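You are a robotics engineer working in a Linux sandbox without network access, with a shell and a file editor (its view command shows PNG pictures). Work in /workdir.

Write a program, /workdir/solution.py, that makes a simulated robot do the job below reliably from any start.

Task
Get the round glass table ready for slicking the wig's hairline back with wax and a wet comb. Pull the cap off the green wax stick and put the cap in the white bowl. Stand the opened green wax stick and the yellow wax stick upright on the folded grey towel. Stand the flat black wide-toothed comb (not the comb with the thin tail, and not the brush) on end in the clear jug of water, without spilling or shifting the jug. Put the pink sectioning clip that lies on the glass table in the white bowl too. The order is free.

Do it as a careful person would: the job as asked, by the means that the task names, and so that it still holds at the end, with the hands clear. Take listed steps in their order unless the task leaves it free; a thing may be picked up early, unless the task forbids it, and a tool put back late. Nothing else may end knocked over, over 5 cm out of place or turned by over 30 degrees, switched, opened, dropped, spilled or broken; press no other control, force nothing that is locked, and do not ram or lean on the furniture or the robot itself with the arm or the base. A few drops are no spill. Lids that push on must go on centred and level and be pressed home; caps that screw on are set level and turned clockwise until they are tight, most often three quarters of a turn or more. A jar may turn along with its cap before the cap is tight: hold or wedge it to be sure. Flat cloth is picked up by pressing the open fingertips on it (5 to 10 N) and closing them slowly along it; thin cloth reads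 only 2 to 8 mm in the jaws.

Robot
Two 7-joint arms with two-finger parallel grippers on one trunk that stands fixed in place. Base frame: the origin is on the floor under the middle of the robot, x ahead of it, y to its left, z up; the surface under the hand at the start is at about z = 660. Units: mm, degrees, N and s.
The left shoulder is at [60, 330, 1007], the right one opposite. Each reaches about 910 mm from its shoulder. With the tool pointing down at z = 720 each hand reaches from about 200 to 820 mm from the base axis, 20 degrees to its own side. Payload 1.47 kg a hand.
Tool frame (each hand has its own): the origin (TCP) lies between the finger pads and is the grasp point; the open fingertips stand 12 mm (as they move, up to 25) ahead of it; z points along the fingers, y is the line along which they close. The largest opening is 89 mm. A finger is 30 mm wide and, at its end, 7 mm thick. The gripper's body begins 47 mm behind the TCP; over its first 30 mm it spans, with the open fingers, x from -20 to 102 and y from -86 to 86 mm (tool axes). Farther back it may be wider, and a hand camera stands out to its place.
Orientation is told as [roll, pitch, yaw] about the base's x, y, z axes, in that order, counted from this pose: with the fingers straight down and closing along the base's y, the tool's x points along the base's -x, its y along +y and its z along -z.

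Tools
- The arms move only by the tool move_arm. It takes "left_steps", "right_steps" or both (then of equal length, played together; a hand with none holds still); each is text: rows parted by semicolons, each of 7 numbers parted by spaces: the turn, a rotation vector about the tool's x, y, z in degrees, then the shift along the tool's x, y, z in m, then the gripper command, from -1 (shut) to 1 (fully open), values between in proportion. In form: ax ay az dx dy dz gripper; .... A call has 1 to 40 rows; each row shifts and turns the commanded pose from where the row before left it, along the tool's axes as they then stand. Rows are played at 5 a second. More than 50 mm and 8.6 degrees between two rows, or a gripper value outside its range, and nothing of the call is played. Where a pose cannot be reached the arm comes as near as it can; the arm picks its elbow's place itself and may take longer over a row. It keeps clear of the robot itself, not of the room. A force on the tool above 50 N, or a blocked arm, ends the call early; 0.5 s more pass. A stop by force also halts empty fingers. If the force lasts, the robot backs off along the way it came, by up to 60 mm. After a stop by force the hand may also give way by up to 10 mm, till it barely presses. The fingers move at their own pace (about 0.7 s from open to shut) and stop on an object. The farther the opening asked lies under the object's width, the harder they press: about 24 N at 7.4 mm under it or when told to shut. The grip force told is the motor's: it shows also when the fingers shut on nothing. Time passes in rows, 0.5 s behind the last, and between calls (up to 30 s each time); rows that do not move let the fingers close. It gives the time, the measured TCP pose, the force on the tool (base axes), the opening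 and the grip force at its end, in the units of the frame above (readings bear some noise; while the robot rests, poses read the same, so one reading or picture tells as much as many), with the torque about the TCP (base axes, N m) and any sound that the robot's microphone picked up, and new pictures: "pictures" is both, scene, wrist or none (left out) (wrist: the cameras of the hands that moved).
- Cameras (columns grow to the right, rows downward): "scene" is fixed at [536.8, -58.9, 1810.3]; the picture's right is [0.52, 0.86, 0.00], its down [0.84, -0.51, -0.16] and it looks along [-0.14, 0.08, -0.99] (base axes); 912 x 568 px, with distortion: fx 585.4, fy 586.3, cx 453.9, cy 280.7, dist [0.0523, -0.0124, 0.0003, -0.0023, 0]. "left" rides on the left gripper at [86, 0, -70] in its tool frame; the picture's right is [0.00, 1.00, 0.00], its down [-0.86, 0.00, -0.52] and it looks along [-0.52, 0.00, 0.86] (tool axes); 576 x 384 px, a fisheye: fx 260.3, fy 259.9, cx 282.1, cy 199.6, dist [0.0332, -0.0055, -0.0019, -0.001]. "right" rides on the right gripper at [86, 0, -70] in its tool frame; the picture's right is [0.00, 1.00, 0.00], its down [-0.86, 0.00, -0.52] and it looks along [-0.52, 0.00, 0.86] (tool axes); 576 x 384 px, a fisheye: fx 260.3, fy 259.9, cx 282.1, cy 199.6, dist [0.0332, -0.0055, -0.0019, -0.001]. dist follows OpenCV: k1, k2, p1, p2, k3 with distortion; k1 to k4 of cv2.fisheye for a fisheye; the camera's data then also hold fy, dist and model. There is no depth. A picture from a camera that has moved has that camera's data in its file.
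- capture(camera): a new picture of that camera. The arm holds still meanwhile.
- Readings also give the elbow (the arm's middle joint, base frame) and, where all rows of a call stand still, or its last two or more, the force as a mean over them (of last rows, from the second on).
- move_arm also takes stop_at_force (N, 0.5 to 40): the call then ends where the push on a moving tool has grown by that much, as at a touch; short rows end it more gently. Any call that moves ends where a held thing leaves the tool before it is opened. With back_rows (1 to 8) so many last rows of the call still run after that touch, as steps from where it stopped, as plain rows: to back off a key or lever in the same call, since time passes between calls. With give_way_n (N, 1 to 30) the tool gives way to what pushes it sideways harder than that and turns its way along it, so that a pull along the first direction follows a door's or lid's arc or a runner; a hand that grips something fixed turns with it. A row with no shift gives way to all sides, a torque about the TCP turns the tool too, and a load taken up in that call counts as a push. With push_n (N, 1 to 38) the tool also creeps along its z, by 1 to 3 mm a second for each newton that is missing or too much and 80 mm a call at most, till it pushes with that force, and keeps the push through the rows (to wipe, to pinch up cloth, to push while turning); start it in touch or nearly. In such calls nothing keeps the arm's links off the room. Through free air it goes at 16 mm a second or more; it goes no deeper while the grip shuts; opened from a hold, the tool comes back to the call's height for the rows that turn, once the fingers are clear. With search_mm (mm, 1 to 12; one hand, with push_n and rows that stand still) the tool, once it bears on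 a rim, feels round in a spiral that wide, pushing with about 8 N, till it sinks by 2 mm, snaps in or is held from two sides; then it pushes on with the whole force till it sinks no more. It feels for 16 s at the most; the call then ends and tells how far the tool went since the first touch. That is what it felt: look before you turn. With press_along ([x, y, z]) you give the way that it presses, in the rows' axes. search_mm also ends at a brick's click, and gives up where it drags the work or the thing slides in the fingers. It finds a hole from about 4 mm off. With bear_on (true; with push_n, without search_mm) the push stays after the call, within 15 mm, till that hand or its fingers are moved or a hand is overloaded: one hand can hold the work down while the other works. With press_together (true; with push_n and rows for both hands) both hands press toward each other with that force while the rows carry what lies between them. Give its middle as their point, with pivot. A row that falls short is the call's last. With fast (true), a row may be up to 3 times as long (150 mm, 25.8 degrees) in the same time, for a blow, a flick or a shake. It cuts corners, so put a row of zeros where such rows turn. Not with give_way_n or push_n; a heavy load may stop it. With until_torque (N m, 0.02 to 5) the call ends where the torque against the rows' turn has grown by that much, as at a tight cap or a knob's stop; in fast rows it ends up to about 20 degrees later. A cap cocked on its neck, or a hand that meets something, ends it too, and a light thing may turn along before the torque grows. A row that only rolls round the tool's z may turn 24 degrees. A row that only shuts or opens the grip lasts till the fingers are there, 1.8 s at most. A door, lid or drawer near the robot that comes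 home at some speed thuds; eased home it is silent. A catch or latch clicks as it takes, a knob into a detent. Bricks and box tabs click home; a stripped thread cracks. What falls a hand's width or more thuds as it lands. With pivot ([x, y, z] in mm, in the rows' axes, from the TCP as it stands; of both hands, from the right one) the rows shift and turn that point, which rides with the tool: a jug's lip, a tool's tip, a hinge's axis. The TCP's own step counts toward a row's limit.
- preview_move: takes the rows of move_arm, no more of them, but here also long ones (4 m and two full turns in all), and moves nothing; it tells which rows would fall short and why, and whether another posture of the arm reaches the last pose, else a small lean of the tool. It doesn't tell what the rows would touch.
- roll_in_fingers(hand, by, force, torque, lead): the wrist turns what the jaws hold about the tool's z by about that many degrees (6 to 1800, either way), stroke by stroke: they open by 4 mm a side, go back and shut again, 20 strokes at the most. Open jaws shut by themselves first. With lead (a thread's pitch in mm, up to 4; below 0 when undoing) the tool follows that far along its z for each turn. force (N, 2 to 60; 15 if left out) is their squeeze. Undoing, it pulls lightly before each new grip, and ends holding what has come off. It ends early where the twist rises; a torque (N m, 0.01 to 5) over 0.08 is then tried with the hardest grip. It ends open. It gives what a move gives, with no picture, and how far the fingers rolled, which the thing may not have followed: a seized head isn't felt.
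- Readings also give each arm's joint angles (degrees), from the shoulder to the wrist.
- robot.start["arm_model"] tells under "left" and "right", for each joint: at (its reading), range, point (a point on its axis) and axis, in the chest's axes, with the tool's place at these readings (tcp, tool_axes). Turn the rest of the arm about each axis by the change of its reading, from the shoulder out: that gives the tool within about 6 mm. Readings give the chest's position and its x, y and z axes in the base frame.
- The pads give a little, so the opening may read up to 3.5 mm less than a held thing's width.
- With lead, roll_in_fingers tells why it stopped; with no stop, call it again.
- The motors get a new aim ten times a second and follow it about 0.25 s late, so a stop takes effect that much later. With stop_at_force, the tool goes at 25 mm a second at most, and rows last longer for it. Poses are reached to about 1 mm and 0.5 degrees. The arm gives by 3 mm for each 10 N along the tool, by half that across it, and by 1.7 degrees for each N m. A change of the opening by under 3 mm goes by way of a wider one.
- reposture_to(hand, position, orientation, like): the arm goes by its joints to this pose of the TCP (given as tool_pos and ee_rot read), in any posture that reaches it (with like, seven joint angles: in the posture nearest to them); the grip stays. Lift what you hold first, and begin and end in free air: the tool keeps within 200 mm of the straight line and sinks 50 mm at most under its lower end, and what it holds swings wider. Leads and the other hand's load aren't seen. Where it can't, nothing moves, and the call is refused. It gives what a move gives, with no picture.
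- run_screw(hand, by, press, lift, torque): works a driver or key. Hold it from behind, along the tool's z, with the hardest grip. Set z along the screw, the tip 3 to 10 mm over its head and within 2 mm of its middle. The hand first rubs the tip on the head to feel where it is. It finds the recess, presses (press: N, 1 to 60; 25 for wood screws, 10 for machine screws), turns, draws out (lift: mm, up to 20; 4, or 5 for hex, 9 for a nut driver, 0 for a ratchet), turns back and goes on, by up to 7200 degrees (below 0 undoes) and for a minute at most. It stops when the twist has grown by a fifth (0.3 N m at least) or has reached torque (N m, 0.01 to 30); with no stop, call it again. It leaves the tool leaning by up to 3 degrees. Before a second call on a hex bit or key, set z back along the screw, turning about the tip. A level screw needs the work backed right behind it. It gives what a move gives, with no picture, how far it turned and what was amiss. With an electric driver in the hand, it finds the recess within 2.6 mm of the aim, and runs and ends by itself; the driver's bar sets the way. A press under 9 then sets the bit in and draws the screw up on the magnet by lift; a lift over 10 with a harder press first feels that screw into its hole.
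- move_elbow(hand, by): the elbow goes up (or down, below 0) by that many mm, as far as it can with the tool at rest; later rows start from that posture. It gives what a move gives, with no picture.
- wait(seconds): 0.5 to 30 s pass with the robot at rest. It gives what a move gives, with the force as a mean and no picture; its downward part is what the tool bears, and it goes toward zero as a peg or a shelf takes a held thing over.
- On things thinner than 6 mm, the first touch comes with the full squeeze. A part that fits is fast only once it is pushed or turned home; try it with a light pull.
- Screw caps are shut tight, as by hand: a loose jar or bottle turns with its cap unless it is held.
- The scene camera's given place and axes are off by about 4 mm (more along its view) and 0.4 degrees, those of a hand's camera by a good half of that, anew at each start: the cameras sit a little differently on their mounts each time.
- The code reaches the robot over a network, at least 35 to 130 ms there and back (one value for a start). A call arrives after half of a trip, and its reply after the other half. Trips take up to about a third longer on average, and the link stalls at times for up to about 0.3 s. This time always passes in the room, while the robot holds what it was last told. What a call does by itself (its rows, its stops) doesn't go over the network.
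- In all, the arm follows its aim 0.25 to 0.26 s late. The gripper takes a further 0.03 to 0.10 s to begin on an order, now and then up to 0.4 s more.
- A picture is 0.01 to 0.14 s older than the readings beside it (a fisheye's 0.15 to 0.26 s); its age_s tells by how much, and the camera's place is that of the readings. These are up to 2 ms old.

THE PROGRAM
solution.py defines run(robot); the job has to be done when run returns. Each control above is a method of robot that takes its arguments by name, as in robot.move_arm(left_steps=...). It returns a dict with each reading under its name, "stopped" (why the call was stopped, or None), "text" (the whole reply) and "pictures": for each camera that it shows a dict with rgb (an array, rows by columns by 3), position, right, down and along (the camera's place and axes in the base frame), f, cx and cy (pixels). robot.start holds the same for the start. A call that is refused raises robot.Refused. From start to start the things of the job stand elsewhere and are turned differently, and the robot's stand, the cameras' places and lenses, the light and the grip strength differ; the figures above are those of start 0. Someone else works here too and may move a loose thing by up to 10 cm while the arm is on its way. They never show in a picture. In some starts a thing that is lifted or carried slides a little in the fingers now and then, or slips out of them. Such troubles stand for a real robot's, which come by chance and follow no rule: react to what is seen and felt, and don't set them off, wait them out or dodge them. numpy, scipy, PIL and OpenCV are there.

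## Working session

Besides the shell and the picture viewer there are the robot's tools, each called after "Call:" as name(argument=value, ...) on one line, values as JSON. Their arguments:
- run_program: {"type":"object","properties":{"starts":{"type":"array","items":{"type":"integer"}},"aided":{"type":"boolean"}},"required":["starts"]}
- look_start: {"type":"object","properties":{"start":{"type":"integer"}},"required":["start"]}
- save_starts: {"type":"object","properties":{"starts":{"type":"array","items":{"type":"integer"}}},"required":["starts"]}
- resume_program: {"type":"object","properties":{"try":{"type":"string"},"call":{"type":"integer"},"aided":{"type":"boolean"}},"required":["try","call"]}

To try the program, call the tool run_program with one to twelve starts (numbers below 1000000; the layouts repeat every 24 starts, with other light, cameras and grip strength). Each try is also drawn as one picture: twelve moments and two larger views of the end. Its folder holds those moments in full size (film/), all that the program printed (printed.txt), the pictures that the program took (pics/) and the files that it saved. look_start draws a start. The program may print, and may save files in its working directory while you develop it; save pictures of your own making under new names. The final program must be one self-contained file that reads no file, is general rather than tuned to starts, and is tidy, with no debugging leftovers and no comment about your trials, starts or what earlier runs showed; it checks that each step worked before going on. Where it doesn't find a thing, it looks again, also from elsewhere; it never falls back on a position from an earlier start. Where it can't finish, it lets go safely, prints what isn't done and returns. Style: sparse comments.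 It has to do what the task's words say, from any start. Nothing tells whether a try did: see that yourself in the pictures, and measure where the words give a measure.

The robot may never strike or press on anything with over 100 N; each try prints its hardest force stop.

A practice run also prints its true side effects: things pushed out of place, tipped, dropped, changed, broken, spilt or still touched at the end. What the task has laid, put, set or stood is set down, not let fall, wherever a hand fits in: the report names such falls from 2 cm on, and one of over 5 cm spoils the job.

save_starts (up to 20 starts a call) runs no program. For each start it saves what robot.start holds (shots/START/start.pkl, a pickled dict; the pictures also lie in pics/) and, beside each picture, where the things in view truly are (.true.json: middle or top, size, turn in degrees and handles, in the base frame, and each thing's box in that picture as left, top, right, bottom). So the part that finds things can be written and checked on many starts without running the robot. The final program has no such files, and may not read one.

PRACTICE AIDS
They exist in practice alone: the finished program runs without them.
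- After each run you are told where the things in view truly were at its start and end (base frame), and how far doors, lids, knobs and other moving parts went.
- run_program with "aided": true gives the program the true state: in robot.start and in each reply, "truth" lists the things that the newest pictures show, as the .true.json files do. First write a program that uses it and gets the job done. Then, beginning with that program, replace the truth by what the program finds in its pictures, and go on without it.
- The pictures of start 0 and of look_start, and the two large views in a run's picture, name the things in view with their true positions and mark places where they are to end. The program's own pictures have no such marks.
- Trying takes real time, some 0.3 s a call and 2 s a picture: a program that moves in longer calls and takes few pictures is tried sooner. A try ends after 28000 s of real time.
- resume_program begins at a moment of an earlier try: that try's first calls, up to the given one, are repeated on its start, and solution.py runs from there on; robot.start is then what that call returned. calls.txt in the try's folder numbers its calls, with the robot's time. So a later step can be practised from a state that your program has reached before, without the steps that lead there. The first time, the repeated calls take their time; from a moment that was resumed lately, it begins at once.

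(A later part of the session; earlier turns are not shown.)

Call:
run_program(starts=[149,150,151,152,153,154], aided=true)

```text
start 149: the program ran to its end; ended at 685 s after 457 calls; force stops 0; side effects: wide comb was dropped, not set down; picture: runs/029_start149/film.png
truly, at the start (base frame, mm): green hair wax stick middle [560.0, 0.0, 718.0], turned 90.0 degrees; tint bowl middle [413.0, 34.0, 689.0], turned 29.0 degrees; folded hand towel middle [517.0, 321.0, 687.0], turned 103.0 degrees; yellow hair wax stick middle [777.0, -77.0, 718.0], turned 68.0 degrees; wide-tooth comb middle [258.0, 392.0, 663.0], turned 112.0 degrees; water jug middle [852.0, 253.0, 717.0], turned 107.0 degrees; sectioning clip middle [720.0, 19.0, 665.0], turned 41.0 degrees; foam mousse pump middle [401.0, 550.0, 821.0], slid to -0.0 (shut 0.0, open 13.0); wax stick cap middle [560.0, 0.0, 766.0], turned 90.0 degrees; foam mousse bottle middle [400.0, 550.0, 733.0], turned 90.0 degrees; green wax stick twist base middle [560.0, 0.0, 666.0], turned to -0.0 degrees (shut 0.0, open 540.0)
truly, at the end (base frame, mm): green hair wax stick middle [473.0, 366.0, 774.0], turned 163.0 degrees; tint bowl middle [414.0, 34.0, 689.0], turned 29.0 degrees; folded hand towel middle [517.0, 321.0, 687.0], turned 103.0 degrees; yellow hair wax stick middle [523.0, 262.0, 774.0], turned 97.0 degrees; wide-tooth comb middle [604.0, 279.0, 718.0], turned 139.0 degrees; water jug middle [852.0, 253.0, 717.0], turned 107.0 degrees; sectioning clip middle [430.0, 19.0, 701.0], turned 21.0 degrees; foam mousse pump middle [401.0, 550.0, 821.0], slid to -0.0 (shut 0.0, open 13.0); yellow stick wax middle [523.0, 262.0, 815.0], slid to 8.0 (shut 0.0, open 8.0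); green wax stick twist base middle [473.0, 366.0, 721.0], turned to 2.9 degrees (shut 0.0, open 540.0); foam mousse bottle middle [400.0, 550.0, 733.0], turned 90.0 degrees; yellow wax stick twist base middle [523.0, 262.0, 721.0], turned to 540.0 degrees (shut 0.0, open 540.0)
truly, parts that move: foam mousse pump slides from 0 (shut) to 13 (open) mm: -0 at the start, -0 to -0 on the way, -0 at the end; green wax stick twist base turns from 0 (shut) to 540 (open) degrees: -0 at the start, -0 to 2.9 on the way, 2.9 at the end; yellow stick wax slides from 0 (shut) to 8 (open) mm: 8 at the start, 8 to 8 on the way, 8 at the end; pink clip jaw turns from 0 (shut) to 28 (open) degrees: -0 at the start, -0 to -0 on the way, -0 at the end; yellow wax stick twist base turns from 0 (shut) to 540 (open) degrees: 540 at the start, 540 to 540 on the way, 540 at the end
DROP clip 10 19 [523.   1. 818.]
Looking again: the clip slipped out of the fingers.
DROP clip 23 38 [452.   2. 815.]
Looking again: the clip slipped out of the fingers.
DROP comb 10 40 [293. 331. 965.]
Looking again: the comb slipped out of the fingers.
DROP comb 23 37 [626. 283. 997.]
Looking again: the comb slipped out of the fingers.
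Looking again: the fingertips did not touch where they should.
Looking again: the fingertips did not touch where they should.
Looking again: the fingertips did not touch where they should.
Looking again: the fingertips did not touch where they should.
Looking again: the fingertips did not touch where they should.
Looking again: the fingertips did not touch where they should.
Looking again: the fingertips did not touch where they should.
Looking again: the fingertips did not touch where they should.
Looking again: the fingertips did not touch where they should.
Looking again: the fingertips did not touch where they should.
Not done: the comb does not stand in the jug.

start 150: the program ran to its end; ended at 536 s after 311 calls; force stops 0; side effects: none; picture: runs/029_start150/film.png
truly, at the start (base frame, mm): green hair wax stick middle [560.0, 0.0, 718.0], turned 90.0 degrees; tint bowl middle [251.0, 150.0, 689.0], turned -111.0 degrees; folded hand towel middle [521.0, 245.0, 687.0], turned 78.0 degrees; yellow hair wax stick middle [777.0, -78.0, 718.0], turned 68.0 degrees; wide-tooth comb middle [279.0, 357.0, 663.0], turned 19.0 degrees; water jug middle [767.0, 263.0, 717.0], turned -83.0 degrees; sectioning clip middle [669.0, -97.0, 665.0], turned -162.0 degrees; wax stick cap middle [560.0, 0.0, 766.0], turned 90.0 degrees; foam mousse pump middle [401.0, 550.0, 821.0], slid to -0.0 (shut 0.0, open 13.0); foam mousse bottle middle [400.0, 550.0, 733.0], turned 90.0 degrees
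truly, at the end (base frame, mm): green hair wax stick middle [531.0, 319.0, 774.0], turned 75.0 degrees; tint bowl middle [251.0, 151.0, 689.0], turned -112.0 degrees; folded hand towel middle [521.0, 245.0, 687.0], turned 78.0 degrees; yellow hair wax stick middle [508.0, 198.0, 774.0], turned 128.0 degrees; wide-tooth comb middle [749.0, 252.0, 756.0], turned 49.0 degrees; water jug middle [767.0, 263.0, 717.0], turned -83.0 degrees; sectioning clip middle [261.0, 135.0, 697.0], turned -20.0 degrees; foam mousse pump middle [401.0, 550.0, 821.0], slid to -0.0 (shut 0.0, open 13.0); yellow stick wax middle [508.0, 198.0, 815.0], slid to 8.0 (shut 0.0, open 8.0); foam mousse bottle middle [400.0, 550.0, 733.0], turned 90.0 degrees; green wax stick twist base middle [531.0, 319.0, 721.0], turned to 0.1 degrees (shut 0.0, open 540.0); yellow wax stick twist base middle [508.0, 198.0, 721.0], turned to 540.0 degrees (shut 0.0, open 540.0)
truly, parts that move: foam mousse pump slides from 0 (shut) to 13 (open) mm: -0 at the start, -0 to -0 on the way, -0 at the end; yellow stick wax slides from 0 (shut) to 8 (open) mm: 8 at the start, 8 to 8 on the way, 8 at the end; pink clip jaw turns from 0 (shut) to 28 (open) degrees: -0 at the start, -0 to 3 on the way, -0 at the end; yellow wax stick twist base turns from 0 (shut) to 540 (open) degrees: 540 at the start, 540 to 540 on the way, 540 at the end; green wax stick twist base turns from 0 (shut) to 540 (open) degrees: -0 at the start, -0 to 0.2 on the way, 0.1 at the end
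DROP clip 20 38 [442.  32. 811.]
Looking again: the clip slipped out of the fingers.
DROP clip 7 16 [333.  90. 805.]
Looking again: the clip slipped out of the fingers.
DROP comb 14 15 [256. 302. 808.]
Looking again: the comb slipped out of the fingers.
DROP comb 7 38 [251. 294. 900.]
Looking again: the comb slipped out of the fingers.
Done.

start 151: the program ran to its end; ended at 550 s after 338 calls; force stops 0; side effects: tint bowl was pushed out of place; picture: runs/029_start151/film.png
truly, at the start (base frame, mm): green hair wax stick middle [510.0, -100.0, 718.0], turned 90.0 degrees; tint bowl middle [323.0, -127.0, 689.0], turned 85.0 degrees; folded hand towel middle [454.0, 216.0, 687.0], turned -169.0 degrees; yellow hair wax stick middle [727.0, -178.0, 718.0], turned 68.0 degrees; wide-tooth comb middle [223.0, 167.0, 663.0], turned 71.0 degrees; water jug middle [668.0, -5.0, 717.0], turned 129.0 degrees; sectioning clip middle [555.0, -240.0, 665.0], turned 172.0 degrees; wax stick cap middle [510.0, -100.0, 766.0], turned 90.0 degrees; pink clip jaw middle [556.0, -240.0, 672.0], turned to -0.0 degrees (shut 0.0, open 28.0); yellow stick wax middle [727.0, -178.0, 760.0], slid to 8.0 (shut 0.0, open 8.0); green wax stick twist base middle [510.0, -100.0, 666.0], turned to -0.0 degrees (shut 0.0, open 540.0); yellow wax stick twist base middle [727.0, -178.0, 666.0], turned to 540.0 degrees (shut 0.0, open 540.0); foam mousse pump middle [351.0, 450.0, 821.0], slid to -0.0 (shut 0.0, open 13.0)
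truly, at the end (base frame, mm): green hair wax stick middle [514.0, 231.0, 774.0], turned 104.0 degrees; tint bowl middle [323.0, -155.0, 689.0], turned 51.0 degrees; folded hand towel middle [454.0, 216.0, 687.0], turned -169.0 degrees; yellow hair wax stick middle [409.0, 215.0, 774.0], turned 52.0 degrees; wide-tooth comb middle [648.0, -5.0, 756.0], turned -13.0 degrees; water jug middle [668.0, -5.0, 717.0], turned 129.0 degrees; sectioning clip middle [297.0, -148.0, 698.0], turned 49.0 degrees; foam mousse pump middle [351.0, 450.0, 821.0], slid to -0.0 (shut 0.0, open 13.0); yellow stick wax middle [409.0, 215.0, 815.0], slid to 8.0 (shut 0.0, open 8.0); foam mousse bottle middle [350.0, 450.0, 733.0], turned 90.0 degrees; yellow wax stick twist base middle [409.0, 215.0, 721.0], turned to 539.6 degrees (shut 0.0, open 540.0); green wax stick twist base middle [514.0, 231.0, 721.0], turned to -0.0 degrees (shut 0.0, open 540.0)
truly, parts that move: pink clip jaw turns from 0 (shut) to 28 (open) degrees: -0 at the start, -0 to 10.2 on the way, -0 at the end; yellow stick wax slides from 0 (shut) to 8 (open) mm: 8 at the start, 8 to 8 on the way, 8 at the end; green wax stick twist base turns from 0 (shut) to 540 (open) degrees: -0 at the start, -0 to 0.2 on the way, -0 at the end; yellow wax stick twist base turns from 0 (shut) to 540 (open) degrees: 540 at the start, 539.6 to 540 on the way, 539.6 at the end; foam mousse pump slides from 0 (shut) to 13 (open) mm: -0 at the start, -0 to -0 on the way, -0 at the end
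DROP clip 10 20 [ 404. -185.  813.]
Looking again: the clip slipped out of the fingers.
DROP clip 8 33 [ 423. -156.  795.]
Looking again: the clip slipped out of the fingers.
Looking again: the comb is not where it was.
Looking again: something is in the way to the comb.
DROP comb 10 40 [303.  13. 880.]
Looking again: the comb slipped out of the fingers.
DROP comb 8 32 [287. -15. 918.]
Looking again: the comb slipped out of the fingers.
Done.

start 152: the program ran to its end; ended at 572 s after 345 calls; force stops 0; side effects: none; picture: runs/029_start152/film.png
truly, at the start (base frame, mm): green hair wax stick middle [361.0, -361.0, 718.0], turned 45.0 degrees; tint bowl middle [226.0, -301.0, 689.0], turned -40.0 degrees; folded hand towel middle [488.0, -127.0, 687.0], turned 131.0 degrees; yellow hair wax stick middle [459.0, -569.0, 718.0], turned 23.0 degrees; wide-tooth comb middle [223.0, -29.0, 663.0], turned 51.0 degrees; water jug middle [715.0, -395.0, 717.0], turned 178.0 degrees; sectioning clip middle [530.0, -465.0, 665.0], turned 23.0 degrees; wax stick cap middle [361.0, -361.0, 766.0], turned 45.0 degrees; green wax stick twist base middle [361.0, -361.0, 666.0], turned to -0.0 degrees (shut 0.0, open 540.0); yellow stick wax middle [459.0, -569.0, 760.0], slid to 8.0 (shut 0.0, open 8.0); pink clip jaw middle [530.0, -465.0, 672.0], turned to -0.0 degrees (shut 0.0, open 28.0); foam mousse bottle middle [636.0, 141.0, 733.0], turned 45.0 degrees; yellow wax stick twist base middle [459.0, -569.0, 666.0], turned to 540.0 degrees (shut 0.0, open 540.0)
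truly, at the end (base frame, mm): green hair wax stick middle [517.0, -164.0, 774.0], turned 103.0 degrees; tint bowl middle [228.0, -302.0, 689.0], turned -39.0 degrees; folded hand towel middle [488.0, -127.0, 687.0], turned 131.0 degrees; yellow hair wax stick middle [457.0, -80.0, 774.0], turned 98.0 degrees; wide-tooth comb middle [737.0, -371.0, 756.0], turned -115.0 degrees; water jug middle [715.0, -395.0, 717.0], turned 178.0 degrees; sectioning clip middle [211.0, -305.0, 700.0], turned 131.0 degrees; yellow stick wax middle [457.0, -80.0, 815.0], slid to 8.0 (shut 0.0, open 8.0); wax stick cap middle [243.0, -293.0, 681.0], turned -35.0 degrees; pink clip jaw middle [210.0, -304.0, 693.0], turned to -0.0 degrees (shut 0.0, open 28.0); foam mousse pump middle [637.0, 140.0, 821.0], slid to -0.0 (shut 0.0, open 13.0)
truly, parts that move: green wax stick twist base turns from 0 (shut) to 540 (open) degrees: -0 at the start, -0 to 0.5 on the way, 0.5 at the end; yellow stick wax slides from 0 (shut) to 8 (open) mm: 8 at the start, 8 to 8 on the way, 8 at the end; pink clip jaw turns from 0 (shut) to 28 (open) degrees: -0 at the start, -0 to -0 on the way, -0 at the end; yellow wax stick twist base turns from 0 (shut) to 540 (open) degrees: 540 at the start, 540 to 540 on the way, 540 at the end; foam mousse pump slides from 0 (shut) to 13 (open) mm: -0 at the start, -0 to -0 on the way, -0 at the end
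DROP clip 9 25 [ 432. -432.  854.]
Looking again: the clip slipped out of the fingers.
DROP clip 11 17 [ 260. -350.  819.]
Looking again: the clip slipped out of the fingers.
DROP comb 9 40 [258. -86. 920.]
Looking again: the comb slipped out of the fingers.
DROP comb 11 40 [ 276. -102.  927.]
Looking again: the comb slipped out of the fingers.
Looking again: the comb was put on the table for another try.
Done.

start 153: the program ran to its end; ended at 462 s after 286 calls; force stops 0; side effects: none; picture: runs/029_start153/film.png
truly, at the start (base frame, mm): green hair wax stick middle [610.0, -150.0, 718.0], turned 90.0 degrees; tint bowl middle [469.0, -186.0, 689.0], turned 144.0 degrees; folded hand towel middle [515.0, 177.0, 687.0], turned 84.0 degrees; yellow hair wax stick middle [828.0, -227.0, 718.0], turned 68.0 degrees; wide-tooth comb middle [286.0, 83.0, 663.0], turned 132.0 degrees; water jug middle [700.0, 234.0, 717.0], turned -68.0 degrees; sectioning clip middle [655.0, -211.0, 665.0], turned 15.0 degrees; wax stick cap middle [610.0, -150.0, 766.0], turned 90.0 degrees; foam mousse pump middle [451.0, 400.0, 821.0], slid to -0.0 (shut 0.0, open 13.0); green wax stick twist base middle [610.0, -150.0, 666.0], turned to -0.0 degrees (shut 0.0, open 540.0); foam mousse bottle middle [450.0, 400.0, 733.0], turned 90.0 degrees; pink clip jaw middle [655.0, -211.0, 672.0], turned to -0.0 degrees (shut 0.0, open 28.0)
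truly, at the end (base frame, mm): green hair wax stick middle [507.0, 122.0, 774.0], turned 148.0 degrees; tint bowl middle [469.0, -186.0, 689.0], turned 144.0 degrees; folded hand towel middle [515.0, 177.0, 687.0], turned 84.0 degrees; yellow hair wax stick middle [515.0, 232.0, 774.0], turned 129.0 degrees; wide-tooth comb middle [713.0, 265.0, 756.0], turned -126.0 degrees; water jug middle [700.0, 234.0, 717.0], turned -68.0 degrees; sectioning clip middle [470.0, -204.0, 695.0], turned 158.0 degrees; foam mousse pump middle [451.0, 400.0, 821.0], slid to -0.0 (shut 0.0, open 13.0); yellow stick wax middle [515.0, 232.0, 815.0], slid to 8.0 (shut 0.0, open 8.0); foam mousse bottle middle [450.0, 400.0, 733.0], turned 90.0 degrees; yellow wax stick twist base middle [515.0, 232.0, 721.0], turned to 540.0 degrees (shut 0.0, open 540.0); pink clip jaw middle [468.0, -209.0, 697.0], turned to -0.0 degrees (shut 0.0, open 28.0)
truly, parts that move: foam mousse pump slides from 0 (shut) to 13 (open) mm: -0 at the start, -0 to -0 on the way, -0 at the end; green wax stick twist base turns from 0 (shut) to 540 (open) degrees: -0 at the start, -0 to 1.1 on the way, 1.1 at the end; pink clip jaw turns from 0 (shut) to 28 (open) degrees: -0 at the start, -0 to -0 on the way, -0 at the end; yellow stick wax slides from 0 (shut) to 8 (open) mm: 8 at the start, 8 to 8 on the way, 8 at the end; yellow wax stick twist base turns from 0 (shut) to 540 (open) degrees: 540 at the start, 539.8 to 540 on the way, 540 at the end
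DROP clip 9 33 [ 619. -203.  798.]
Looking again: the clip slipped out of the fingers.
DROP clip 16 31 [ 523. -190.  814.]
Looking again: the clip slipped out of the fingers.
DROP comb 9 36 [348.  52. 923.]
Looking again: the comb slipped out of the fingers.
DROP comb 16 34 [347.  35. 794.]
Looking again: the comb slipped out of the fingers.
Done.

start 154: the program ran to its end; ended at 851 s after 468 calls; force stops 0; side effects: none; picture: runs/029_start154/film.png
truly, at the start (base frame, mm): green hair wax stick middle [467.0, -113.0, 718.0], turned 45.0 degrees; tint bowl middle [317.0, -29.0, 689.0], turned 47.0 degrees; folded hand towel middle [627.0, 148.0, 687.0], turned 66.0 degrees; yellow hair wax stick middle [565.0, -322.0, 718.0], turned 23.0 degrees; wide-tooth comb middle [418.0, 299.0, 663.0], turned -62.0 degrees; water jug middle [764.0, -60.0, 717.0], turned -167.0 degrees; sectioning clip middle [536.0, -44.0, 665.0], turned 131.0 degrees; wax stick cap middle [467.0, -113.0, 766.0], turned 45.0 degrees; yellow stick wax middle [565.0, -322.0, 760.0], slid to 8.0 (shut 0.0, open 8.0); green wax stick twist base middle [467.0, -113.0, 666.0], turned to -0.0 degrees (shut 0.0, open 540.0); pink clip jaw middle [537.0, -44.0, 672.0], turned to -0.0 degrees (shut 0.0, open 28.0); yellow wax stick twist base middle [565.0, -322.0, 666.0], turned to 540.0 degrees (shut 0.0, open 540.0); foam mousse pump middle [744.0, 388.0, 821.0], slid to -0.0 (shut 0.0, open 13.0)
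truly, at the end (base frame, mm): green hair wax stick middle [657.0, 213.0, 774.0], turned -89.0 degrees; tint bowl middle [318.0, -29.0, 689.0], turned 47.0 degrees; folded hand towel middle [627.0, 148.0, 687.0], turned 66.0 degrees; yellow hair wax stick middle [606.0, 100.0, 774.0], turned -37.0 degrees; wide-tooth comb middle [345.0, 314.0, 663.0], turned -30.0 degrees; water jug middle [764.0, -60.0, 717.0], turned -167.0 degrees; sectioning clip middle [322.0, -48.0, 696.0], turned -28.0 degrees
truly, parts that move: yellow stick wax slides from 0 (shut) to 8 (open) mm: 8 at the start, 8 to 8 on the way, 8 at the end; green wax stick twist base turns from 0 (shut) to 540 (open) degrees: -0 at the start, -0 to -0 on the way, 0 at the end; pink clip jaw turns from 0 (shut) to 28 (open) degrees: -0 at the start, -0 to -0 on the way, -0 at the end; yellow wax stick twist base turns from 0 (shut) to 540 (open) degrees: 540 at the start, 540 to 540 on the way, 540 at the end; foam mousse pump slides from 0 (shut) to 13 (open) mm: -0 at the start, -0 to -0 on the way, -0 at the end
DROP clip 17 35 [422. -47. 810.]
Looking again: the clip slipped out of the fingers.
DROP clip 9 22 [381. -17. 809.]
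Looking again: the clip slipped out of the fingers.
DROP comb 17 36 [500. 204. 962.]
Looking again: the comb slipped out of the fingers.
DROP comb 9 37 [383. 343. 921.]
Looking again: the comb slipped out of the fingers.
Looking again: stopped in row 2 (left hand): the arm was blocked (arm near the robot's body); the commanded pose is now the measured one.
Looking again: the fingertips did not touch where they should.
Looking again: something is in the way to the comb.
Looking again: the fingertips did not touch where they should.
Looking again: the fingertips did not touch where they should.
Looking again: the fingertips did not touch where they should.
Looking again: the left arm did not get to its posture.
Looking again: something is in the way to the comb.
Not done: the comb does not stand in the jug.
```

```bash
cd /workdir; ls runs | tail -8; cat src/g_job.py
```

```text
028_start147
028_start148
029_start149
029_start150
029_start151
029_start152
029_start153
029_start154
# ---------------------------------------------------------------- the job

WORDING = {"cap": "the cap is not in the bowl", "green": "the opened green stick does not stand on the towel",
           "yellow": "the yellow stick does not stand on the towel", "clip": "the clip is not in the bowl",
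           "comb": "the comb does not stand in the jug"}
ROUNDS = 18


def is_done(name, things):
    if name not in things or HOME_OF[name] not in things:
        return False
    pose = things[name]
    if name in STICKS:
        return is_open(name, things) and upright(pose) and on_towel(pose[:2, 3], things, margin=25)
    if name == "comb":
        return abs(pose[2, 0]) > 0.7 and np.linalg.norm(pose[:2, 3] - things["jug"][:2, 3]) < 60
    return offset_in_bowl(name, things) is not None


class Job:
    def __init__(self, robot):
        self.body = Body(robot)
        self.eyes = Eyes(self.body)
        self.things = self.eyes.things
        self.failures, self.setbacks = [], Counter()

    def run(self):
        for rounds_left in range(ROUNDS, -1, -1):
            plan = Plan()
            try:
                self.clear_away()
                self.eyes.survey()
                name, plan = self.next_step() if rounds_left else (None, plan)
                if name is None:
                    break
                if plan.holder:
                    self.uncap(plan)
                elif plan.press:
                    self.slide(name, plan)
                else:
                    self.transfer(name, plan)
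            except (Mishap, self.body.robot.Refused) as trouble:
                print(f"Looking again: {trouble}.")
                if plan.hand:
                    self.failures.append(((plan.holder or plan).hand, (plan.holder or plan).tool))
                    self.setbacks[name] += 1
        undone = [WORDING[name] for name in HOME_OF if not is_done(name, self.things)]
        print("Not done: " + "; ".join(undone) + "." if undone else "Done.")

    def next_step(self):
        """The first open step that the arms can do comfortably, or else the least awkward one."""
        things, options = self.things, []
        if not all(home in things for home in HOME_OF.values()):
            return None, None
        for name in HOME_OF:
            if name in things and not is_done(name, things) and (plan := self.plan(name)).cost < HOPELESS:
                options.append((plan.cost + 2 * self.setbacks[name], name, plan))
                if options[-1][0] < COMFORTABLE:
                    break
        return min(options, default=(0, None, None))[1:]

    def plan(self, name):
        body, things, failures = self.body, self.things, self.failures
        if name in ("cap", "green") and capped(things):
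            if upright(things["green"]):
                return plan_uncapping(body, things, failures) if name == "cap" else Plan()
            return plan_transfer(body, name, "table", without(things, "cap"), failures) if name == "green" else Plan()
        plan = plan_transfer(body, name, HOME_OF[name], things, failures)
        if name in FLAT and plan.cost > 2 * COMFORTABLE:
            detour = plan_sliding(body, name, things, failures)
            detour.cost += COMFORTABLE
            return cheapest([plan, detour])
        if plan.cost > HOPELESS / 2:
            detour = plan_transfer(body, name, "table", things, failures)
            detour.cost += HOPELESS / 2
            return cheapest([plan, detour])
        return plan

    def withdraw(self, hand):
        body = self.body
        tool = body.aim[hand]
        if tool[2, 3] < HOVER - 40:
            exits = np.array([backed(tool, STAND_OFF), raised(tool, 70)])
            cost, _ = rate(body.arms[hand], body.room({}, hand), np.array([body.joints(hand)] * 2),
                           [Leg(exits, OPEN), Leg(hover_over(exits), OPEN)])
            way_out = exits[int(cost[0] > cost[1] + COMFORTABLE)]
            body.glide(hand, way_out, hover_over(way_out), pace=20)

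    def park(self, hand):
        self.withdraw(hand)
        self.body.swing(hand, HOME, self.things)

    def clear_away(self):
        for hand in sorted(HANDS, key=lambda hand: -self.body.aim[hand][2, 3]):
            self.park(hand)
            if self.body.gap(hand) < OPEN - 5:
                self.body.grip(hand, OPEN)

    def move(self, hand, *poses, **options):
        if not self.body.glide(hand, *poses, **options):
            raise Mishap(self.body.reading["stopped"] or f"the {hand} hand fell short of its aim")

    def approach(self, name, plan, opening):
        """Brings the hand close to the thing, looking on the way; gives the tool pose to end in."""
        body, hand, tool = self.body, plan.hand, plan.tool
        ignoring = (name,) if is_open(name, self.things) else (name, "cap")
        body.grip(hand, opening)
        body.swing(hand, plan.hover, self.things)
        for stop in range(3):
            stops = hover_over(backed(tool, STAND_OFF)), backed(tool, STAND_OFF), backed(tool, 35), tool
            if stop == 0 and not body.can_follow(hand, *stops):
                raise Mishap(f"the {name} cannot be reached that way")
            self.move(hand, stops[stop], pace=(30, 30, 12)[stop])
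            before = self.things[name]
            self.eyes.look(hand, name)
            if name not in self.things:
                raise Mishap(f"the {name} is not where it was")
            motion, size = displacement(name, before, self.things[name])
            if size > 30:
                raise Mishap(f"the {name} has moved")
            tool = motion @ tool
            touching = supports(name, self.things)
            cost, _ = rate(body.arms[hand], body.room(without(self.things, *ignoring), hand), body.joints(hand)[None],
                           [Leg(backed(tool, 35 if stop == 2 else STAND_OFF)[None], opening, touching),
                            Leg(tool[None], opening, touching)])
            if cost[0] > plan.cost + 2 * COMFORTABLE:
                raise Mishap(f"something is in the way to the {name}")
        self.move(hand, backed(tool, 35))
        return tool

    def close_on(self, name, hand):
        jaws = JAWS[name]
        if not jaws.least < self.body.grip(hand, 0) < jaws.most:
            self.body.grip(hand, jaws.approach)
            raise Mishap(f"the fingers missed the {name}")

    def reach_down(self, hand, tool, slack=3.5):
        """Lowers the fingertips until they touch, which should be at the given pose."""
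        body = self.body
        self.move(hand, raised(tool, slack + 3.5), pace=5, stop_at_force=4)
        if not body.feel(hand, raised(tool, -slack - 6.5)) or abs(body.pose(hand)[2, 3] - tool[2, 3]) > slack:
            raise Mishap("the fingertips did not touch where they should")
        return raised(tool, body.pose(hand)[2, 3] - tool[2, 3])

    def transfer(self, name, plan):
        hand, jaws = plan.hand, JAWS[name]
        tool = self.approach(name, plan, jaws.approach)
        if name in FLAT:
            sinking = (fingertip(jaws.approach) - fingertip(jaws.width)) * tool[2, 2] + 0.8
            self.move(hand, raised(self.reach_down(hand, raised(tool, -sinking)), sinking))
        else:
            self.move(hand, tool, pace=5, stop_at_force=4)
        self.close_on(name, hand)
        if (shift := out_from_bowl(name, self.things)).any():
            self.body.glide(hand, raised(frame(shift) @ self.body.aim[hand], 3), pace=5)
        self.deliver(name, plan)

    def uncap(self, plan):
        body, holder = self.body, plan.holder
        hold = self.approach("green", holder, OPEN)
        self.move(holder.hand, hold, pace=5, stop_at_force=4)
        self.close_on("green", holder.hand)
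        plan.tool = hold @ np.linalg.inv(holder.tool) @ plan.tool
        try:
            body.grip(plan.hand, JAWS["cap"].approach)
            body.swing(plan.hand, plan.hover, without(self.things, "green", "cap"))
            self.move(plan.hand, hover_over(backed(plan.tool, STAND_OFF)), backed(plan.tool, 45))
            self.move(plan.hand, plan.tool, pace=5, stop_at_force=4)
            self.close_on("cap", plan.hand)
            clear, aside = (leg.end for leg in pull_legs(plan.tool))
            if not body.glide(plan.hand, raised(plan.tool, 12), clear, pace=5) or not self.holds("cap", plan.hand):
                body.grip(plan.hand, JAWS["cap"].approach)
                raise Mishap("the cap did not come off in the fingers")
            body.glide(plan.hand, aside)
        finally:
            body.grip(holder.hand, OPEN)
        try:
            self.park(holder.hand)
        finally:
            self.deliver("cap", plan)

    def slide(self, name, plan):
        body, hand, press = self.body, plan.hand, plan.press
        tool = self.approach(name, plan, press.spread)
        pressed = self.reach_down(hand, tool, press.slack)
        body.glide(hand, pressed, pressed, push_n=4)
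        body.glide(hand, raised(plan.slide, body.aim[hand][2, 3] - plan.slide[2, 3]), pace=6, push_n=4)
        self.eyes.expect(name, plan.slide @ np.linalg.inv(tool) @ self.things[name])
        body.glide(hand, raised(body.aim[hand], 15), pace=8)

    def holds(self, name, hand):
        return self.body.gap(hand) > JAWS[name].least - 3

    def carry(self, name, hand, *poses):
        self.eyes.expect(name, None)
        arrived = self.body.follow(hand, *poses)
        if not self.holds(name, hand):
            raise Mishap(f"the {name} slipped out of the fingers")
        return arrived

    def way_to(self, name, hand, held, home, things):
        """The best way to a goal that the arm can really follow, as (lifted, over the goal, at the goal)."""
        body = self.body
        cost, _, tools, levels = rate_carries(name, home, body.arms[hand], body.room(without(things, name), hand),
                                              things, body.joints(hand)[None], held[None], np.zeros(1), 500)
        for _ in range(12):
            k = cost.argmin()
            way = at_level(name, body.aim[hand], held, levels[k]), at_level(name, tools[k], held, levels[k]), tools[k]
            if cost[k] > HOPELESS:
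                break
            if body.can_follow(hand, *way, leaving(home, tools[k])):
                return way
            cost += COMFORTABLE * np.exp(-apart(tools[k], tools)[1] / 30) + HOPELESS * (np.arange(len(cost)) == k)
        return None

    def deliver(self, name, plan):
        """Sets what the hand holds down at its goal; failing that, on a free part of the table or where it was."""
        body, hand, held = self.body, plan.hand, plan.held
        known, trail = {**self.things, name: body.aim[hand] @ held}, [raised(body.aim[hand], 20)]
        for home in [plan.home] * 4 + ["table"] * 2:
            known.update(self.things)
            way = self.way_to(name, hand, held, home, known)
            if not way:
                continue
            arrived = self.carry(name, hand, *way[:2])
            trail += [way[0], body.aim[hand]]
            if not arrived:
                continue
            tool = way[2]
            if home != "table":
                self.eyes.look(hand, home, carrying=(name, body.pose(hand) @ held))
                if home not in self.things:
                    continue
                motion, size = displacement(home, known[home], self.things[home])
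                if size > 12:
                    continue
                tool = motion @ tool
            if self.set_down(name, hand, held, home, tool):
                if home != plan.home:
                    raise Mishap(f"the {name} was put on the table for another try")
                return
            self.carry(name, hand, way[1])
        body.glide(hand, *trail[::-1], pace=CARRYING_PACE)
        body.feel(hand, raised(body.aim[hand], TABLE - body.aim[hand][2, 3]))
        self.let_go(name, hand, "table")
        raise Mishap(f"the {name} had to be put back")

    def set_down(self, name, hand, held, home, tool):
        body = self.body
        above = raised(tool, max(body.aim[hand][2, 3] - tool[2, 3], 0))
        if not self.carry(name, hand, above, at_level(name, tool, held, RIM[home] + 25)):
            return False
        touched = body.feel(hand, raised(tool, -25), force=2.5)
        if not self.holds(name, hand):
            raise Mishap(f"the {name} slipped out of the fingers")
        if not touched or body.pose(hand)[2, 3] - tool[2, 3] > (35 if home == "bowl" else 25):
            return False
        self.eyes.expect(name, tool @ held)
        self.let_go(name, hand, home)
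        return True

    def let_go(self, name, hand, home):
        self.body.grip(hand, JAWS[name].release)
        away = leaving(home, self.body.aim[hand])
        self.body.glide(hand, away, pace=8)
        self.body.glide(hand, hover_over(away))


def run(robot):
    Job(robot).run()
```

```bash
cd /workdir; cat src/e_plan.py
```

```text
# ---------------------------------------------------------------- grasps, goals and plans

HEADINGS = np.arange(-180.0, 180, 15)
STICKS = ("green", "yellow")
HOME_OF = {"cap": "bowl", "yellow": "towel", "green": "towel", "clip": "bowl", "comb": "jug"}
RIM = {"table": TABLE, "towel": TOWEL_TOP, "bowl": TABLE + 57, "jug": TABLE + 115}
FLOOR = TABLE + 4
CAP_SEAT = 89
UPRIGHT, LYING, LEANING = np.eye(3), ry(90), ry(-31)
SPINE = 10
Jaws = namedtuple("Jaws", "approach width least most release")
JAWS = {"green": Jaws(OPEN, 45, 40, 49, 62), "yellow": Jaws(OPEN, 45, 40, 49, 62), "cap": Jaws(74, 48, 30, 52, 55),
        "clip": Jaws(42, 12, 7, 23, 22), "comb": Jaws(50, 24, 15, 30, 42)}
# Flat things are pinched at a spot of their outline, or pressed with the fingertips and slid.
FLAT = ("clip", "comb")
PINCHES = {"clip": ((25, 0), (-25, 0), (38, 0), (-38, 0)), "comb": ((63, -SPINE), (45, -SPINE), (86, -SPINE))}
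Press = namedtuple("Press", "spread spots sides height slack")
PRESSES = {"clip": [Press(0, ((-46, 0), (0, 0), (46, 0)), range(0, 360, 45), 13, 10)],
           "comb": [Press(66, [(along, -SPINE) for along in (-55, -25, 0, 25, 55)], (-90, 90), 6, 3.5),
                    Press(0, ((-92, -SPINE), (-92, 13), (92, -SPINE)), range(0, 360, 45), 6, 3.5)]}
STAND_OFF = 75
HOVER = 930
LEVELS = (760, 815, 870, 915)
COMFORTABLE, HOPELESS = 9, 70


def upright(pose):
    return pose[2, 2] > 0.94


def middle(name, pose):
    return pose[:3, 3] if name == "towel" else carried(pose, SHAPES[name][:2]).mean(-2)


def without(things, *names):
    return {name: pose for name, pose in things.items() if name not in names}


def beneath(name, pose, spot):
    """The point of the surface under a spot of a flat thing."""
    return carried(pose, [(*spot, 0)])[0] - (0, 0, 3 * (name == "comb"))


def pinch(point, axes, width):
    """The tool pose whose lowest fingertip corner just clears the surface that the point lies on."""
    lowest = 15 * abs(axes[2, 0]) - fingertip(width) * axes[2, 2]
    pads = axes[:, 2] * (fingertip(width) - 5) * [1, 1, 0]
    return frame(point - pads + (0, 0, lowest + 0.8), axes)


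def around(point, axes, depth=5):
    return frame(point - depth * axes[:, 2], axes)


def grasps(name, pose):
    """Ways to take a thing, as (cost, tool pose, the thing's pose turned to suit that grasp)."""
    origin, found = pose[:3, 3], []
    if name in FLAT:
        for spot, side, tilt in product(PINCHES[name], (0, 180), range(-30, 31, 10)):
            turned = pose @ frame(axes=rz(180 * (spot[0] < 0)))
            tool = pinch(beneath(name, pose, spot), pointing(heading_of(pose[:, 0]) + side, tilt), JAWS[name].width)
            found.append((5 * (abs(spot[0]) != PINCHES[name][0][0]) + hinge(abs(tilt), 22), tool, turned))
    elif upright(pose):
        tilts, height = ((-15, 0, 15, 30), 24) if name == "cap" else ((0, 15, 30, 45, 60), 75)
        for heading, tilt in product(HEADINGS, tilts):
            found.append((hinge(abs(tilt - 25), 30), around(origin + (0, 0, height), pointing(heading, tilt)),
                          frame(origin, rz(heading))))
    elif name == "cap":
        spot = carried(pose, [(0, 0, 17)])[0]
        for side, tilt, shift in product((0, 90, 180, 270), range(-45, 46, 15), (0, -11, 11)):
            heading = heading_of(pose[:, 2]) + side
            tool = around(spot + rz(heading) @ (shift, 0, 5), pointing(heading, tilt), 2)
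            found.append((hinge(abs(tilt), 40) + abs(shift) / 3, tool, frame(spot - (0, 0, 24), rz(heading))))
    else:
        spot = carried(pose, [(0, 0, 62)])[0] + (0, 0, 5)
        for side, tilt in product((0, 180), range(-45, 46, 15)):
            found.append((hinge(abs(tilt), 40), around(spot, pointing(heading_of(pose[:, 2]) + side, tilt), 2), pose))
    return found


def offset_in_bowl(name, things):
    if name in things:
        offset = middle(name, things[name])[:2] - things["bowl"][:2, 3]
        if np.linalg.norm(offset) < 50:
            return offset
    return None


def table_top(things):
    """The outline round all that stands on the table, which the glass is sure to fill."""
    marks = [carried(pose, SHAPES[name][:2]) for name, pose in without(things, "towel").items()]
    marks.append(carried(things["towel"], np.array(list(product((-1, 1), (-1, 1), [0]))) * (*TOWEL_HALF, 0)))
    return cv2.convexHull(np.concatenate(marks)[:, :2].astype(np.float32))


def table_goals(name, things, room):
    """Free spots to put a thing by. A fallen stick stands up most easily with its top toward the robot."""
    outline, spots = table_top(things), []
    for x, y in product(range(250, 701, 35), range(-385, 386, 35)):
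        free = room.distances(np.array([[x, y, TABLE + 30, 0]]))[0, room.names != "table"].min()
        inside = cv2.pointPolygonTest(outline, (x, y), True)
        spots.append((hinge(100 - free, 20) + hinge(30 - inside, 8) + hinge(np.hypot(x - 480, y), 90), x, y))
    rest = frame((0, 0, 3), things[name][:3, :3]) if name == "comb" else frame()
    rests = [(0, frame(axes=rz(heading)) @ rest) for heading in HEADINGS]
    if name in STICKS and not upright(things[name]):
        rests += [(12 + hinge(abs(heading), 30), frame(axes=rz(heading + 180)) @ frame((-52, 0, 23), LYING))
                  for heading in range(-60, 61, 15)]
    found = [(cost + extra, frame((x, y, TABLE)) @ rest) for cost, x, y in sorted(spots)[:8] for extra, rest in rests]
    return [(cost + crowding(room.distances(placed(pose, load_balls(name)))[:, 1:].min() + 15), pose)
            for cost, pose in found]


def goals(name, home, things, room):
    """Poses in which a thing may be let go, as (cost, pose)."""
    centre, found = np.r_[things[HOME_OF[name]][:2, 3], FLOOR], []
    if home == "table":
        found = table_goals(name, things, room)
    elif name in STICKS:
        others = [things[n][:2, 3] for n in things if n in HOME_OF and n != name]
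        for along, across in product((-70, -55, -25, 0, 25, 55, 70), (-28, 0, 28)):
            spot = np.r_[carried(things[home], [(along, across, 0)])[0, :2], TOWEL_TOP]
            near = min(np.linalg.norm(spot[:2] - other) for other in others)
            cost = hinge(abs(abs(along) - 55), 18) + hinge(abs(across), 35) + hinge(110 - near, 15)
            found += [(cost, frame(spot, rz(heading))) for heading in HEADINGS]
    elif name == "cap":
        taken = offset_in_bowl("clip", things)
        for heading, side, lean in product(HEADINGS, (-1, 1), (-15, 0, 15)):
            offset = rz(heading)[:, 0] * side * 13
            cost = hinge(abs(lean), 25) + (0 if taken is None else hinge(offset[:2] @ taken + 220, 50))
            found.append((cost, frame(centre + offset + (0, 0, abs(lean) / 2.4), rz(heading) @ ry(lean))))
    elif name == "clip":
        taken = offset_in_bowl("cap", things)
        for heading, side in product(HEADINGS, (-1, 1)):
            along, across = rz(heading).T[:2]
            aside = 18 if taken is None else np.clip(32 + side * across[:2] @ taken, 18, 45)
            chord = np.sqrt(42 ** 2 - (min(aside, 28) + 7) ** 2)
            foot = centre + side * min(aside, 28) * across - along * (chord - 10)
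            found.append((hinge(aside - 18, 5), frame(foot, rz(heading) @ ry(-42)) @ frame((55, 0, 0))))
    else:
        for heading, lean in product(HEADINGS, (10, -10)):
            foot = centre + rz(heading)[:, 0] * lean * 0.9
            found.append((0, frame(foot, rz(heading) @ ry(lean - 90)) @ frame((105, 0, 0))))
    return found


def on_towel(spot, things, margin=0):
    local = (spot - things["towel"][:2, 3]) @ things["towel"][:2, :2]
    return (np.abs(local) < np.subtract(TOWEL_HALF, margin)).all(-1)


def level_under(spot, things):
    return TOWEL_TOP if "towel" in things and on_towel(spot, things) else TABLE


def at_level(name, tool, held, level):
    """The tool raised until the lowest part of what it holds is at that level."""
    ends = carried(tool @ held, SHAPES[name][:2])
    return raised(tool, np.maximum(level + SHAPES[name][2] - ends[..., 2].min(-1), 0))


def hover_over(tool):
    return raised(tool, np.maximum(HOVER - tool[..., 2, 3], 30))


def leaving(home, tool):
    return raised(tool, 70) if home == "bowl" else backed(tool, STAND_OFF)


def approach_legs(tool, gap, touching=()):
    stand_off = backed(tool, STAND_OFF)
    return [Leg(tool, gap, touching, steps=1), Leg(stand_off, gap, touching), Leg(hover_over(stand_off), gap)]


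def supports(name, things):
    """What the thing rests on, which the fingers may have to touch."""
    return ("towel",) if on_towel(things[name][:2, 3], things) else ()


def out_from_bowl(name, things):
    """The shift that draws a thing out from under the bowl's rim; zero if it lies clear of it."""
    offsets = (carried(things[name], np.linspace(*SHAPES[name][:2], 9)) - things["bowl"][:3, 3]) * (1, 1, 0)
    nearest = min(offsets, key=np.linalg.norm)
    return nearest * max((SHAPES["bowl"][2] + SHAPES[name][2] + 5) / np.linalg.norm(nearest) - 1, 0)


def rate_carries(name, home, arm, room, things, q, held, spent, limit=900):
    """Pairs the postures q, holding the thing, with goals; gives (cost, index of q, tool goal, level)."""
    goal_cost, goal = map(np.array, zip(*goals(name, home, things, room)))
    jaws, levels = JAWS[name], np.array([level for level in LEVELS if level > RIM[home] + 30])
    within = (home, *(n for n in ("cap", "clip") if home == "bowl" and offset_in_bowl(n, things) is not None))
    _, first, kind = np.unique(held.round(2) + 0, axis=0, return_index=True, return_inverse=True)
    tool = goal[None] @ np.linalg.inv(held[first])[:, None]
    wrist = tool[..., :3, 3] - 247 * tool[..., :3, 2] - arm.shoulder
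    guess = (goal_cost + hinge(tool[..., 2, 2] + 0.45, 0.25)
             + [crowding(room.clearance(placed(tools, hand_balls(jaws.release)), within)) for tools in tool]
             + hinge(np.linalg.norm(wrist, axis=-1) - 620, 25)
             + hinge(np.abs(wrap(heading_of(tool[..., 0]) - heading_of(wrist))) - 70, 60))
    guess = (spent[:, None] + guess[kind])[..., None] + hinge(levels - levels[0], 90)
    luck = np.random.default_rng(0).exponential(2.5, guess.shape)
    i, j, k = np.unravel_index(np.argsort((guess + luck).ravel())[:limit], guess.shape)
    tool, held, level = tool[kind[i], j], held[i], levels[k]
    away = leaving(home, tool)
    cost, _ = rate(arm, room, q[i], [
        Leg(at_level(name, arm.tool(q[i]), held, level), jaws.width, supports(name, things)),
        Leg(at_level(name, tool, held, level), jaws.width, load=placed(held, load_balls(name)), steps=8),
        Leg(tool, jaws.release, within),
        Leg(away, jaws.release, within, steps=2),
        Leg(hover_over(away), jaws.release, steps=2)])
    return cost + spent[i] + goal_cost[j] + hinge(level - levels[0], 90), i, tool, level


@dataclass
class Plan:
    cost: float = np.inf
    hand: str = None
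    tool: np.ndarray = None
    hover: np.ndarray = None
    held: np.ndarray = None
    home: str = None
    holder: "Plan" = None
    press: Press = None
    slide: np.ndarray = None


def cheapest(plans):
    return min(plans, key=lambda plan: plan.cost, default=Plan())


def starts(arm, room, options, gap, touching=()):
    """The best postures for grasps, as (cost, index of the grasp, posture there, posture hovering)."""
    found = [(cost + strain, index, q) for index, (cost, tool, _) in enumerate(options)
             for strain, q in good_postures(arm, room, tool, gap, touching)]
    if not found:
        return [np.empty(0)] * 4
    _, index, q = map(np.array, zip(*sorted(found, key=lambda entry: entry[0])[:300]))
    cost, hover = rate(arm, room, q, approach_legs(np.array([options[i][1] for i in index]), gap, touching))
    cost += np.array([options[i][0] for i in index])
    return [values[cost < HOPELESS] for values in (cost, index, q, hover)]


def under_plate(name, pose):
    balls = placed(pose, load_balls(name))
    return (balls[..., 0] - balls[..., 3]).min(-1) < PLATE_HALF[0] + 12


def warned(options, hand, failures):
    """Makes grasps dearer that are like ones which went wrong."""
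    for cost, tool, held in options:
        for failed_hand, failed in failures:
            distance, angle = apart(tool, failed)
            cost += COMFORTABLE * (distance < 14 and angle < 45) * (1 + (failed_hand == hand and angle < 8))
        yield cost, tool, held


def plan_transfer(body, name, home, things, failures=()):
    plans = []
    for hand, arm in () if under_plate(name, things[name]) else body.arms.items():
        room = body.room(without(things, name), hand, HOME)
        options = list(warned(grasps(name, things[name]), hand, failures))
        cost, index, q, hover = starts(arm, room, options, JAWS[name].approach, supports(name, things))
        if len(cost):
            held = np.array([np.linalg.inv(options[i][1]) @ options[i][2] for i in index])
            total, i, _, _ = rate_carries(name, home, arm, room, things, q, held, cost)
            best = i[total.argmin()]
            plans.append(Plan(total.min(), hand, options[index[best]][1], hover[best], held[best], home))
    return cheapest(plans)


def pull_legs(tool):
    clear = raised(tool, 45)
    aside = raised(clear, 15)
    aside[..., :2, 3] += 90 * tool[..., :2, 0] / np.linalg.norm(tool[..., :2, 0], axis=-1, keepdims=True)
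    return [Leg(clear, 49, steps=1), Leg(aside, 49, steps=2)]


def plan_uncapping(body, things, failures):
    """One hand holds the stick low from one side while the other takes the cap from the opposite side."""
    foot, rest, holders, plans = things["green"][:3, 3], without(things, "green", "cap"), [], []
    holds = [(0, around(foot + (0, 0, 60), pointing(heading, tilt), 7), None)
             for heading, tilt in product(HEADINGS, (72, 80))]
    for hand in HANDS:
        options = list(warned(holds, hand, failures))
        cost, index, q, hover = starts(body.arms[hand], body.room(rest, hand, HOME), options, OPEN)
        unlike = {}
        for i in np.argsort(cost):
            unlike.setdefault(round(heading_of(holds[index[i]][1][:, 2])), i)
        holders += [(Plan(cost[i], hand, holds[index[i]][1], hover[i]), q[i], heading) for heading, i in unlike.items()]
    for holder, holding, heading in sorted(holders, key=lambda entry: entry[0].cost):
        if holder.cost > cheapest(plans).cost - 3:
            break
        hand = other_hand(holder.hand)
        arm, room = body.arms[hand], body.room(rest, hand, holding)
        cap = frame(foot + (0, 0, CAP_SEAT), rz(heading))
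        options = [(hinge(-30 - tilt, 10), around(cap[:3, 3] + (0, 0, 24), pointing(heading, tilt)), cap)
                   for tilt in (-30, -40)]
        cost, index, q, hover = starts(arm, room, options, JAWS["cap"].approach)
        if len(cost):
            tools = np.array([options[i][1] for i in index])
            pulling, q = rate(arm, room, q, pull_legs(tools))
            held = np.linalg.inv(tools) @ cap
            total, i, _, _ = rate_carries("cap", "bowl", arm, body.room(without(things, "cap"), hand, HOME), things,
                                          q, held, holder.cost + cost + pulling, limit=250)
            best = i[total.argmin()]
            plans.append(Plan(total.min(), hand, tools[best], hover[best], held[best], "bowl", holder))
    return cheapest(plans)


def slides(body, name, things):
    """Where a flat thing can be slid to, as (cost, its pose there, its turn), the most promising first."""
    pose, outline, room = things[name], table_top(things), body.room(without(things, name), "left", HOME)
    moves = np.array(list(product(range(-150, 151, 25), range(-150, 151, 25), range(-90, 91, 15))), float)
    ends = frame(pose[:3, 3] + moves * (1, 1, 0), rz(moves[:, 2]) @ pose[:3, :3])
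    lying = placed(np.array(between(pose, ends, np.linspace(0, 1, 6))), load_balls(name))
    free = room.distances(lying)[..., ~np.isin(room.names, ("table", "plate"))].min((-1, -2))
    inside = [min(cv2.pointPolygonTest(outline, tuple(tip), True) for tip in tips) for tips in lying[-1, :, ::3, :2]]
    keep = (free.min(0) > min(12, free[0, 0] - 1)) & (np.array(inside) > -25) & (np.abs(moves).sum(1) > 35)
    keep &= ~under_plate(name, frame((-10, 0, 0)) @ ends)
    ends, moves = ends[keep], moves[keep]
    takes = [np.linalg.inv(pose) @ tool for cost, tool, _ in grasps(name, pose) if cost < 1]
    space = np.max([room.clearance(placed(ends @ take, hand_balls(JAWS[name].approach))) for take in takes], 0)
    cost = crowding(space - 15) + hinge(np.hypot(*moves.T[:2]), 120) + hinge(np.abs(moves[:, 2]), 60)
    order = np.argsort(cost)
    return cost[order], ends[order], moves[order, 2]


def pressings(name, pose, press):
    """Ways to put the fingertips on a flat thing, in the form of grasps."""
    for spot, side, tilt in product(press.spots, press.sides, (-35, -22, -10, 10, 22, 35)):
        axes = pointing(heading_of(pose[:, 0]) + side, tilt)
        corner = axes @ (-14 * np.sign(tilt), 0, fingertip(press.spread))
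        tool = frame(beneath(name, pose, spot) + (0, 0, press.height) - corner, axes)
        yield hinge(abs(tilt), 30) + hinge(abs(spot[0]), 40), tool, None


def plan_sliding(body, name, things, failures):
    """Presses a flat thing with the fingertips and slides it to where a hand can take it."""
    pose, begun, tried, plans = things[name], [], [], []
    for (hand, arm), press in product(body.arms.items(), PRESSES[name]):
        room = body.room(without(things, name), hand, HOME)
        options = list(warned(pressings(name, pose, press), hand, failures))
        cost, index, q, hover = starts(arm, room, options, press.spread)
        if len(cost):
            begun.append((hand, room, press, np.array([options[i][1] for i in index]), cost, q, hover))
    for promise, end, angle in zip(*slides(body, name, things)) if begun else ():
        if len(tried) == 5 or promise > cheapest(plans).cost - COMFORTABLE:
            break
        if any(abs(angle - other) < 40 and apart(end, place)[0] < 90 for other, place in tried):
            continue
        tried.append((angle, end))
        later = plan_transfer(body, name, HOME_OF[name], {**things, name: end}).cost
        for hand, room, press, tools, cost, q, hover in begun:
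            slid = end @ np.linalg.inv(pose) @ tools
            legs = [Leg(slid, press.spread, steps=5), *approach_legs(slid, press.spread)[1:]]
            total = rate(body.arms[hand], room, q, legs)[0] + cost + later
            k = total.argmin()
            plans.append(Plan(total[k], hand, tools[k], hover[k], press=press, slide=slid[k]))
    return cheapest(plans)
```

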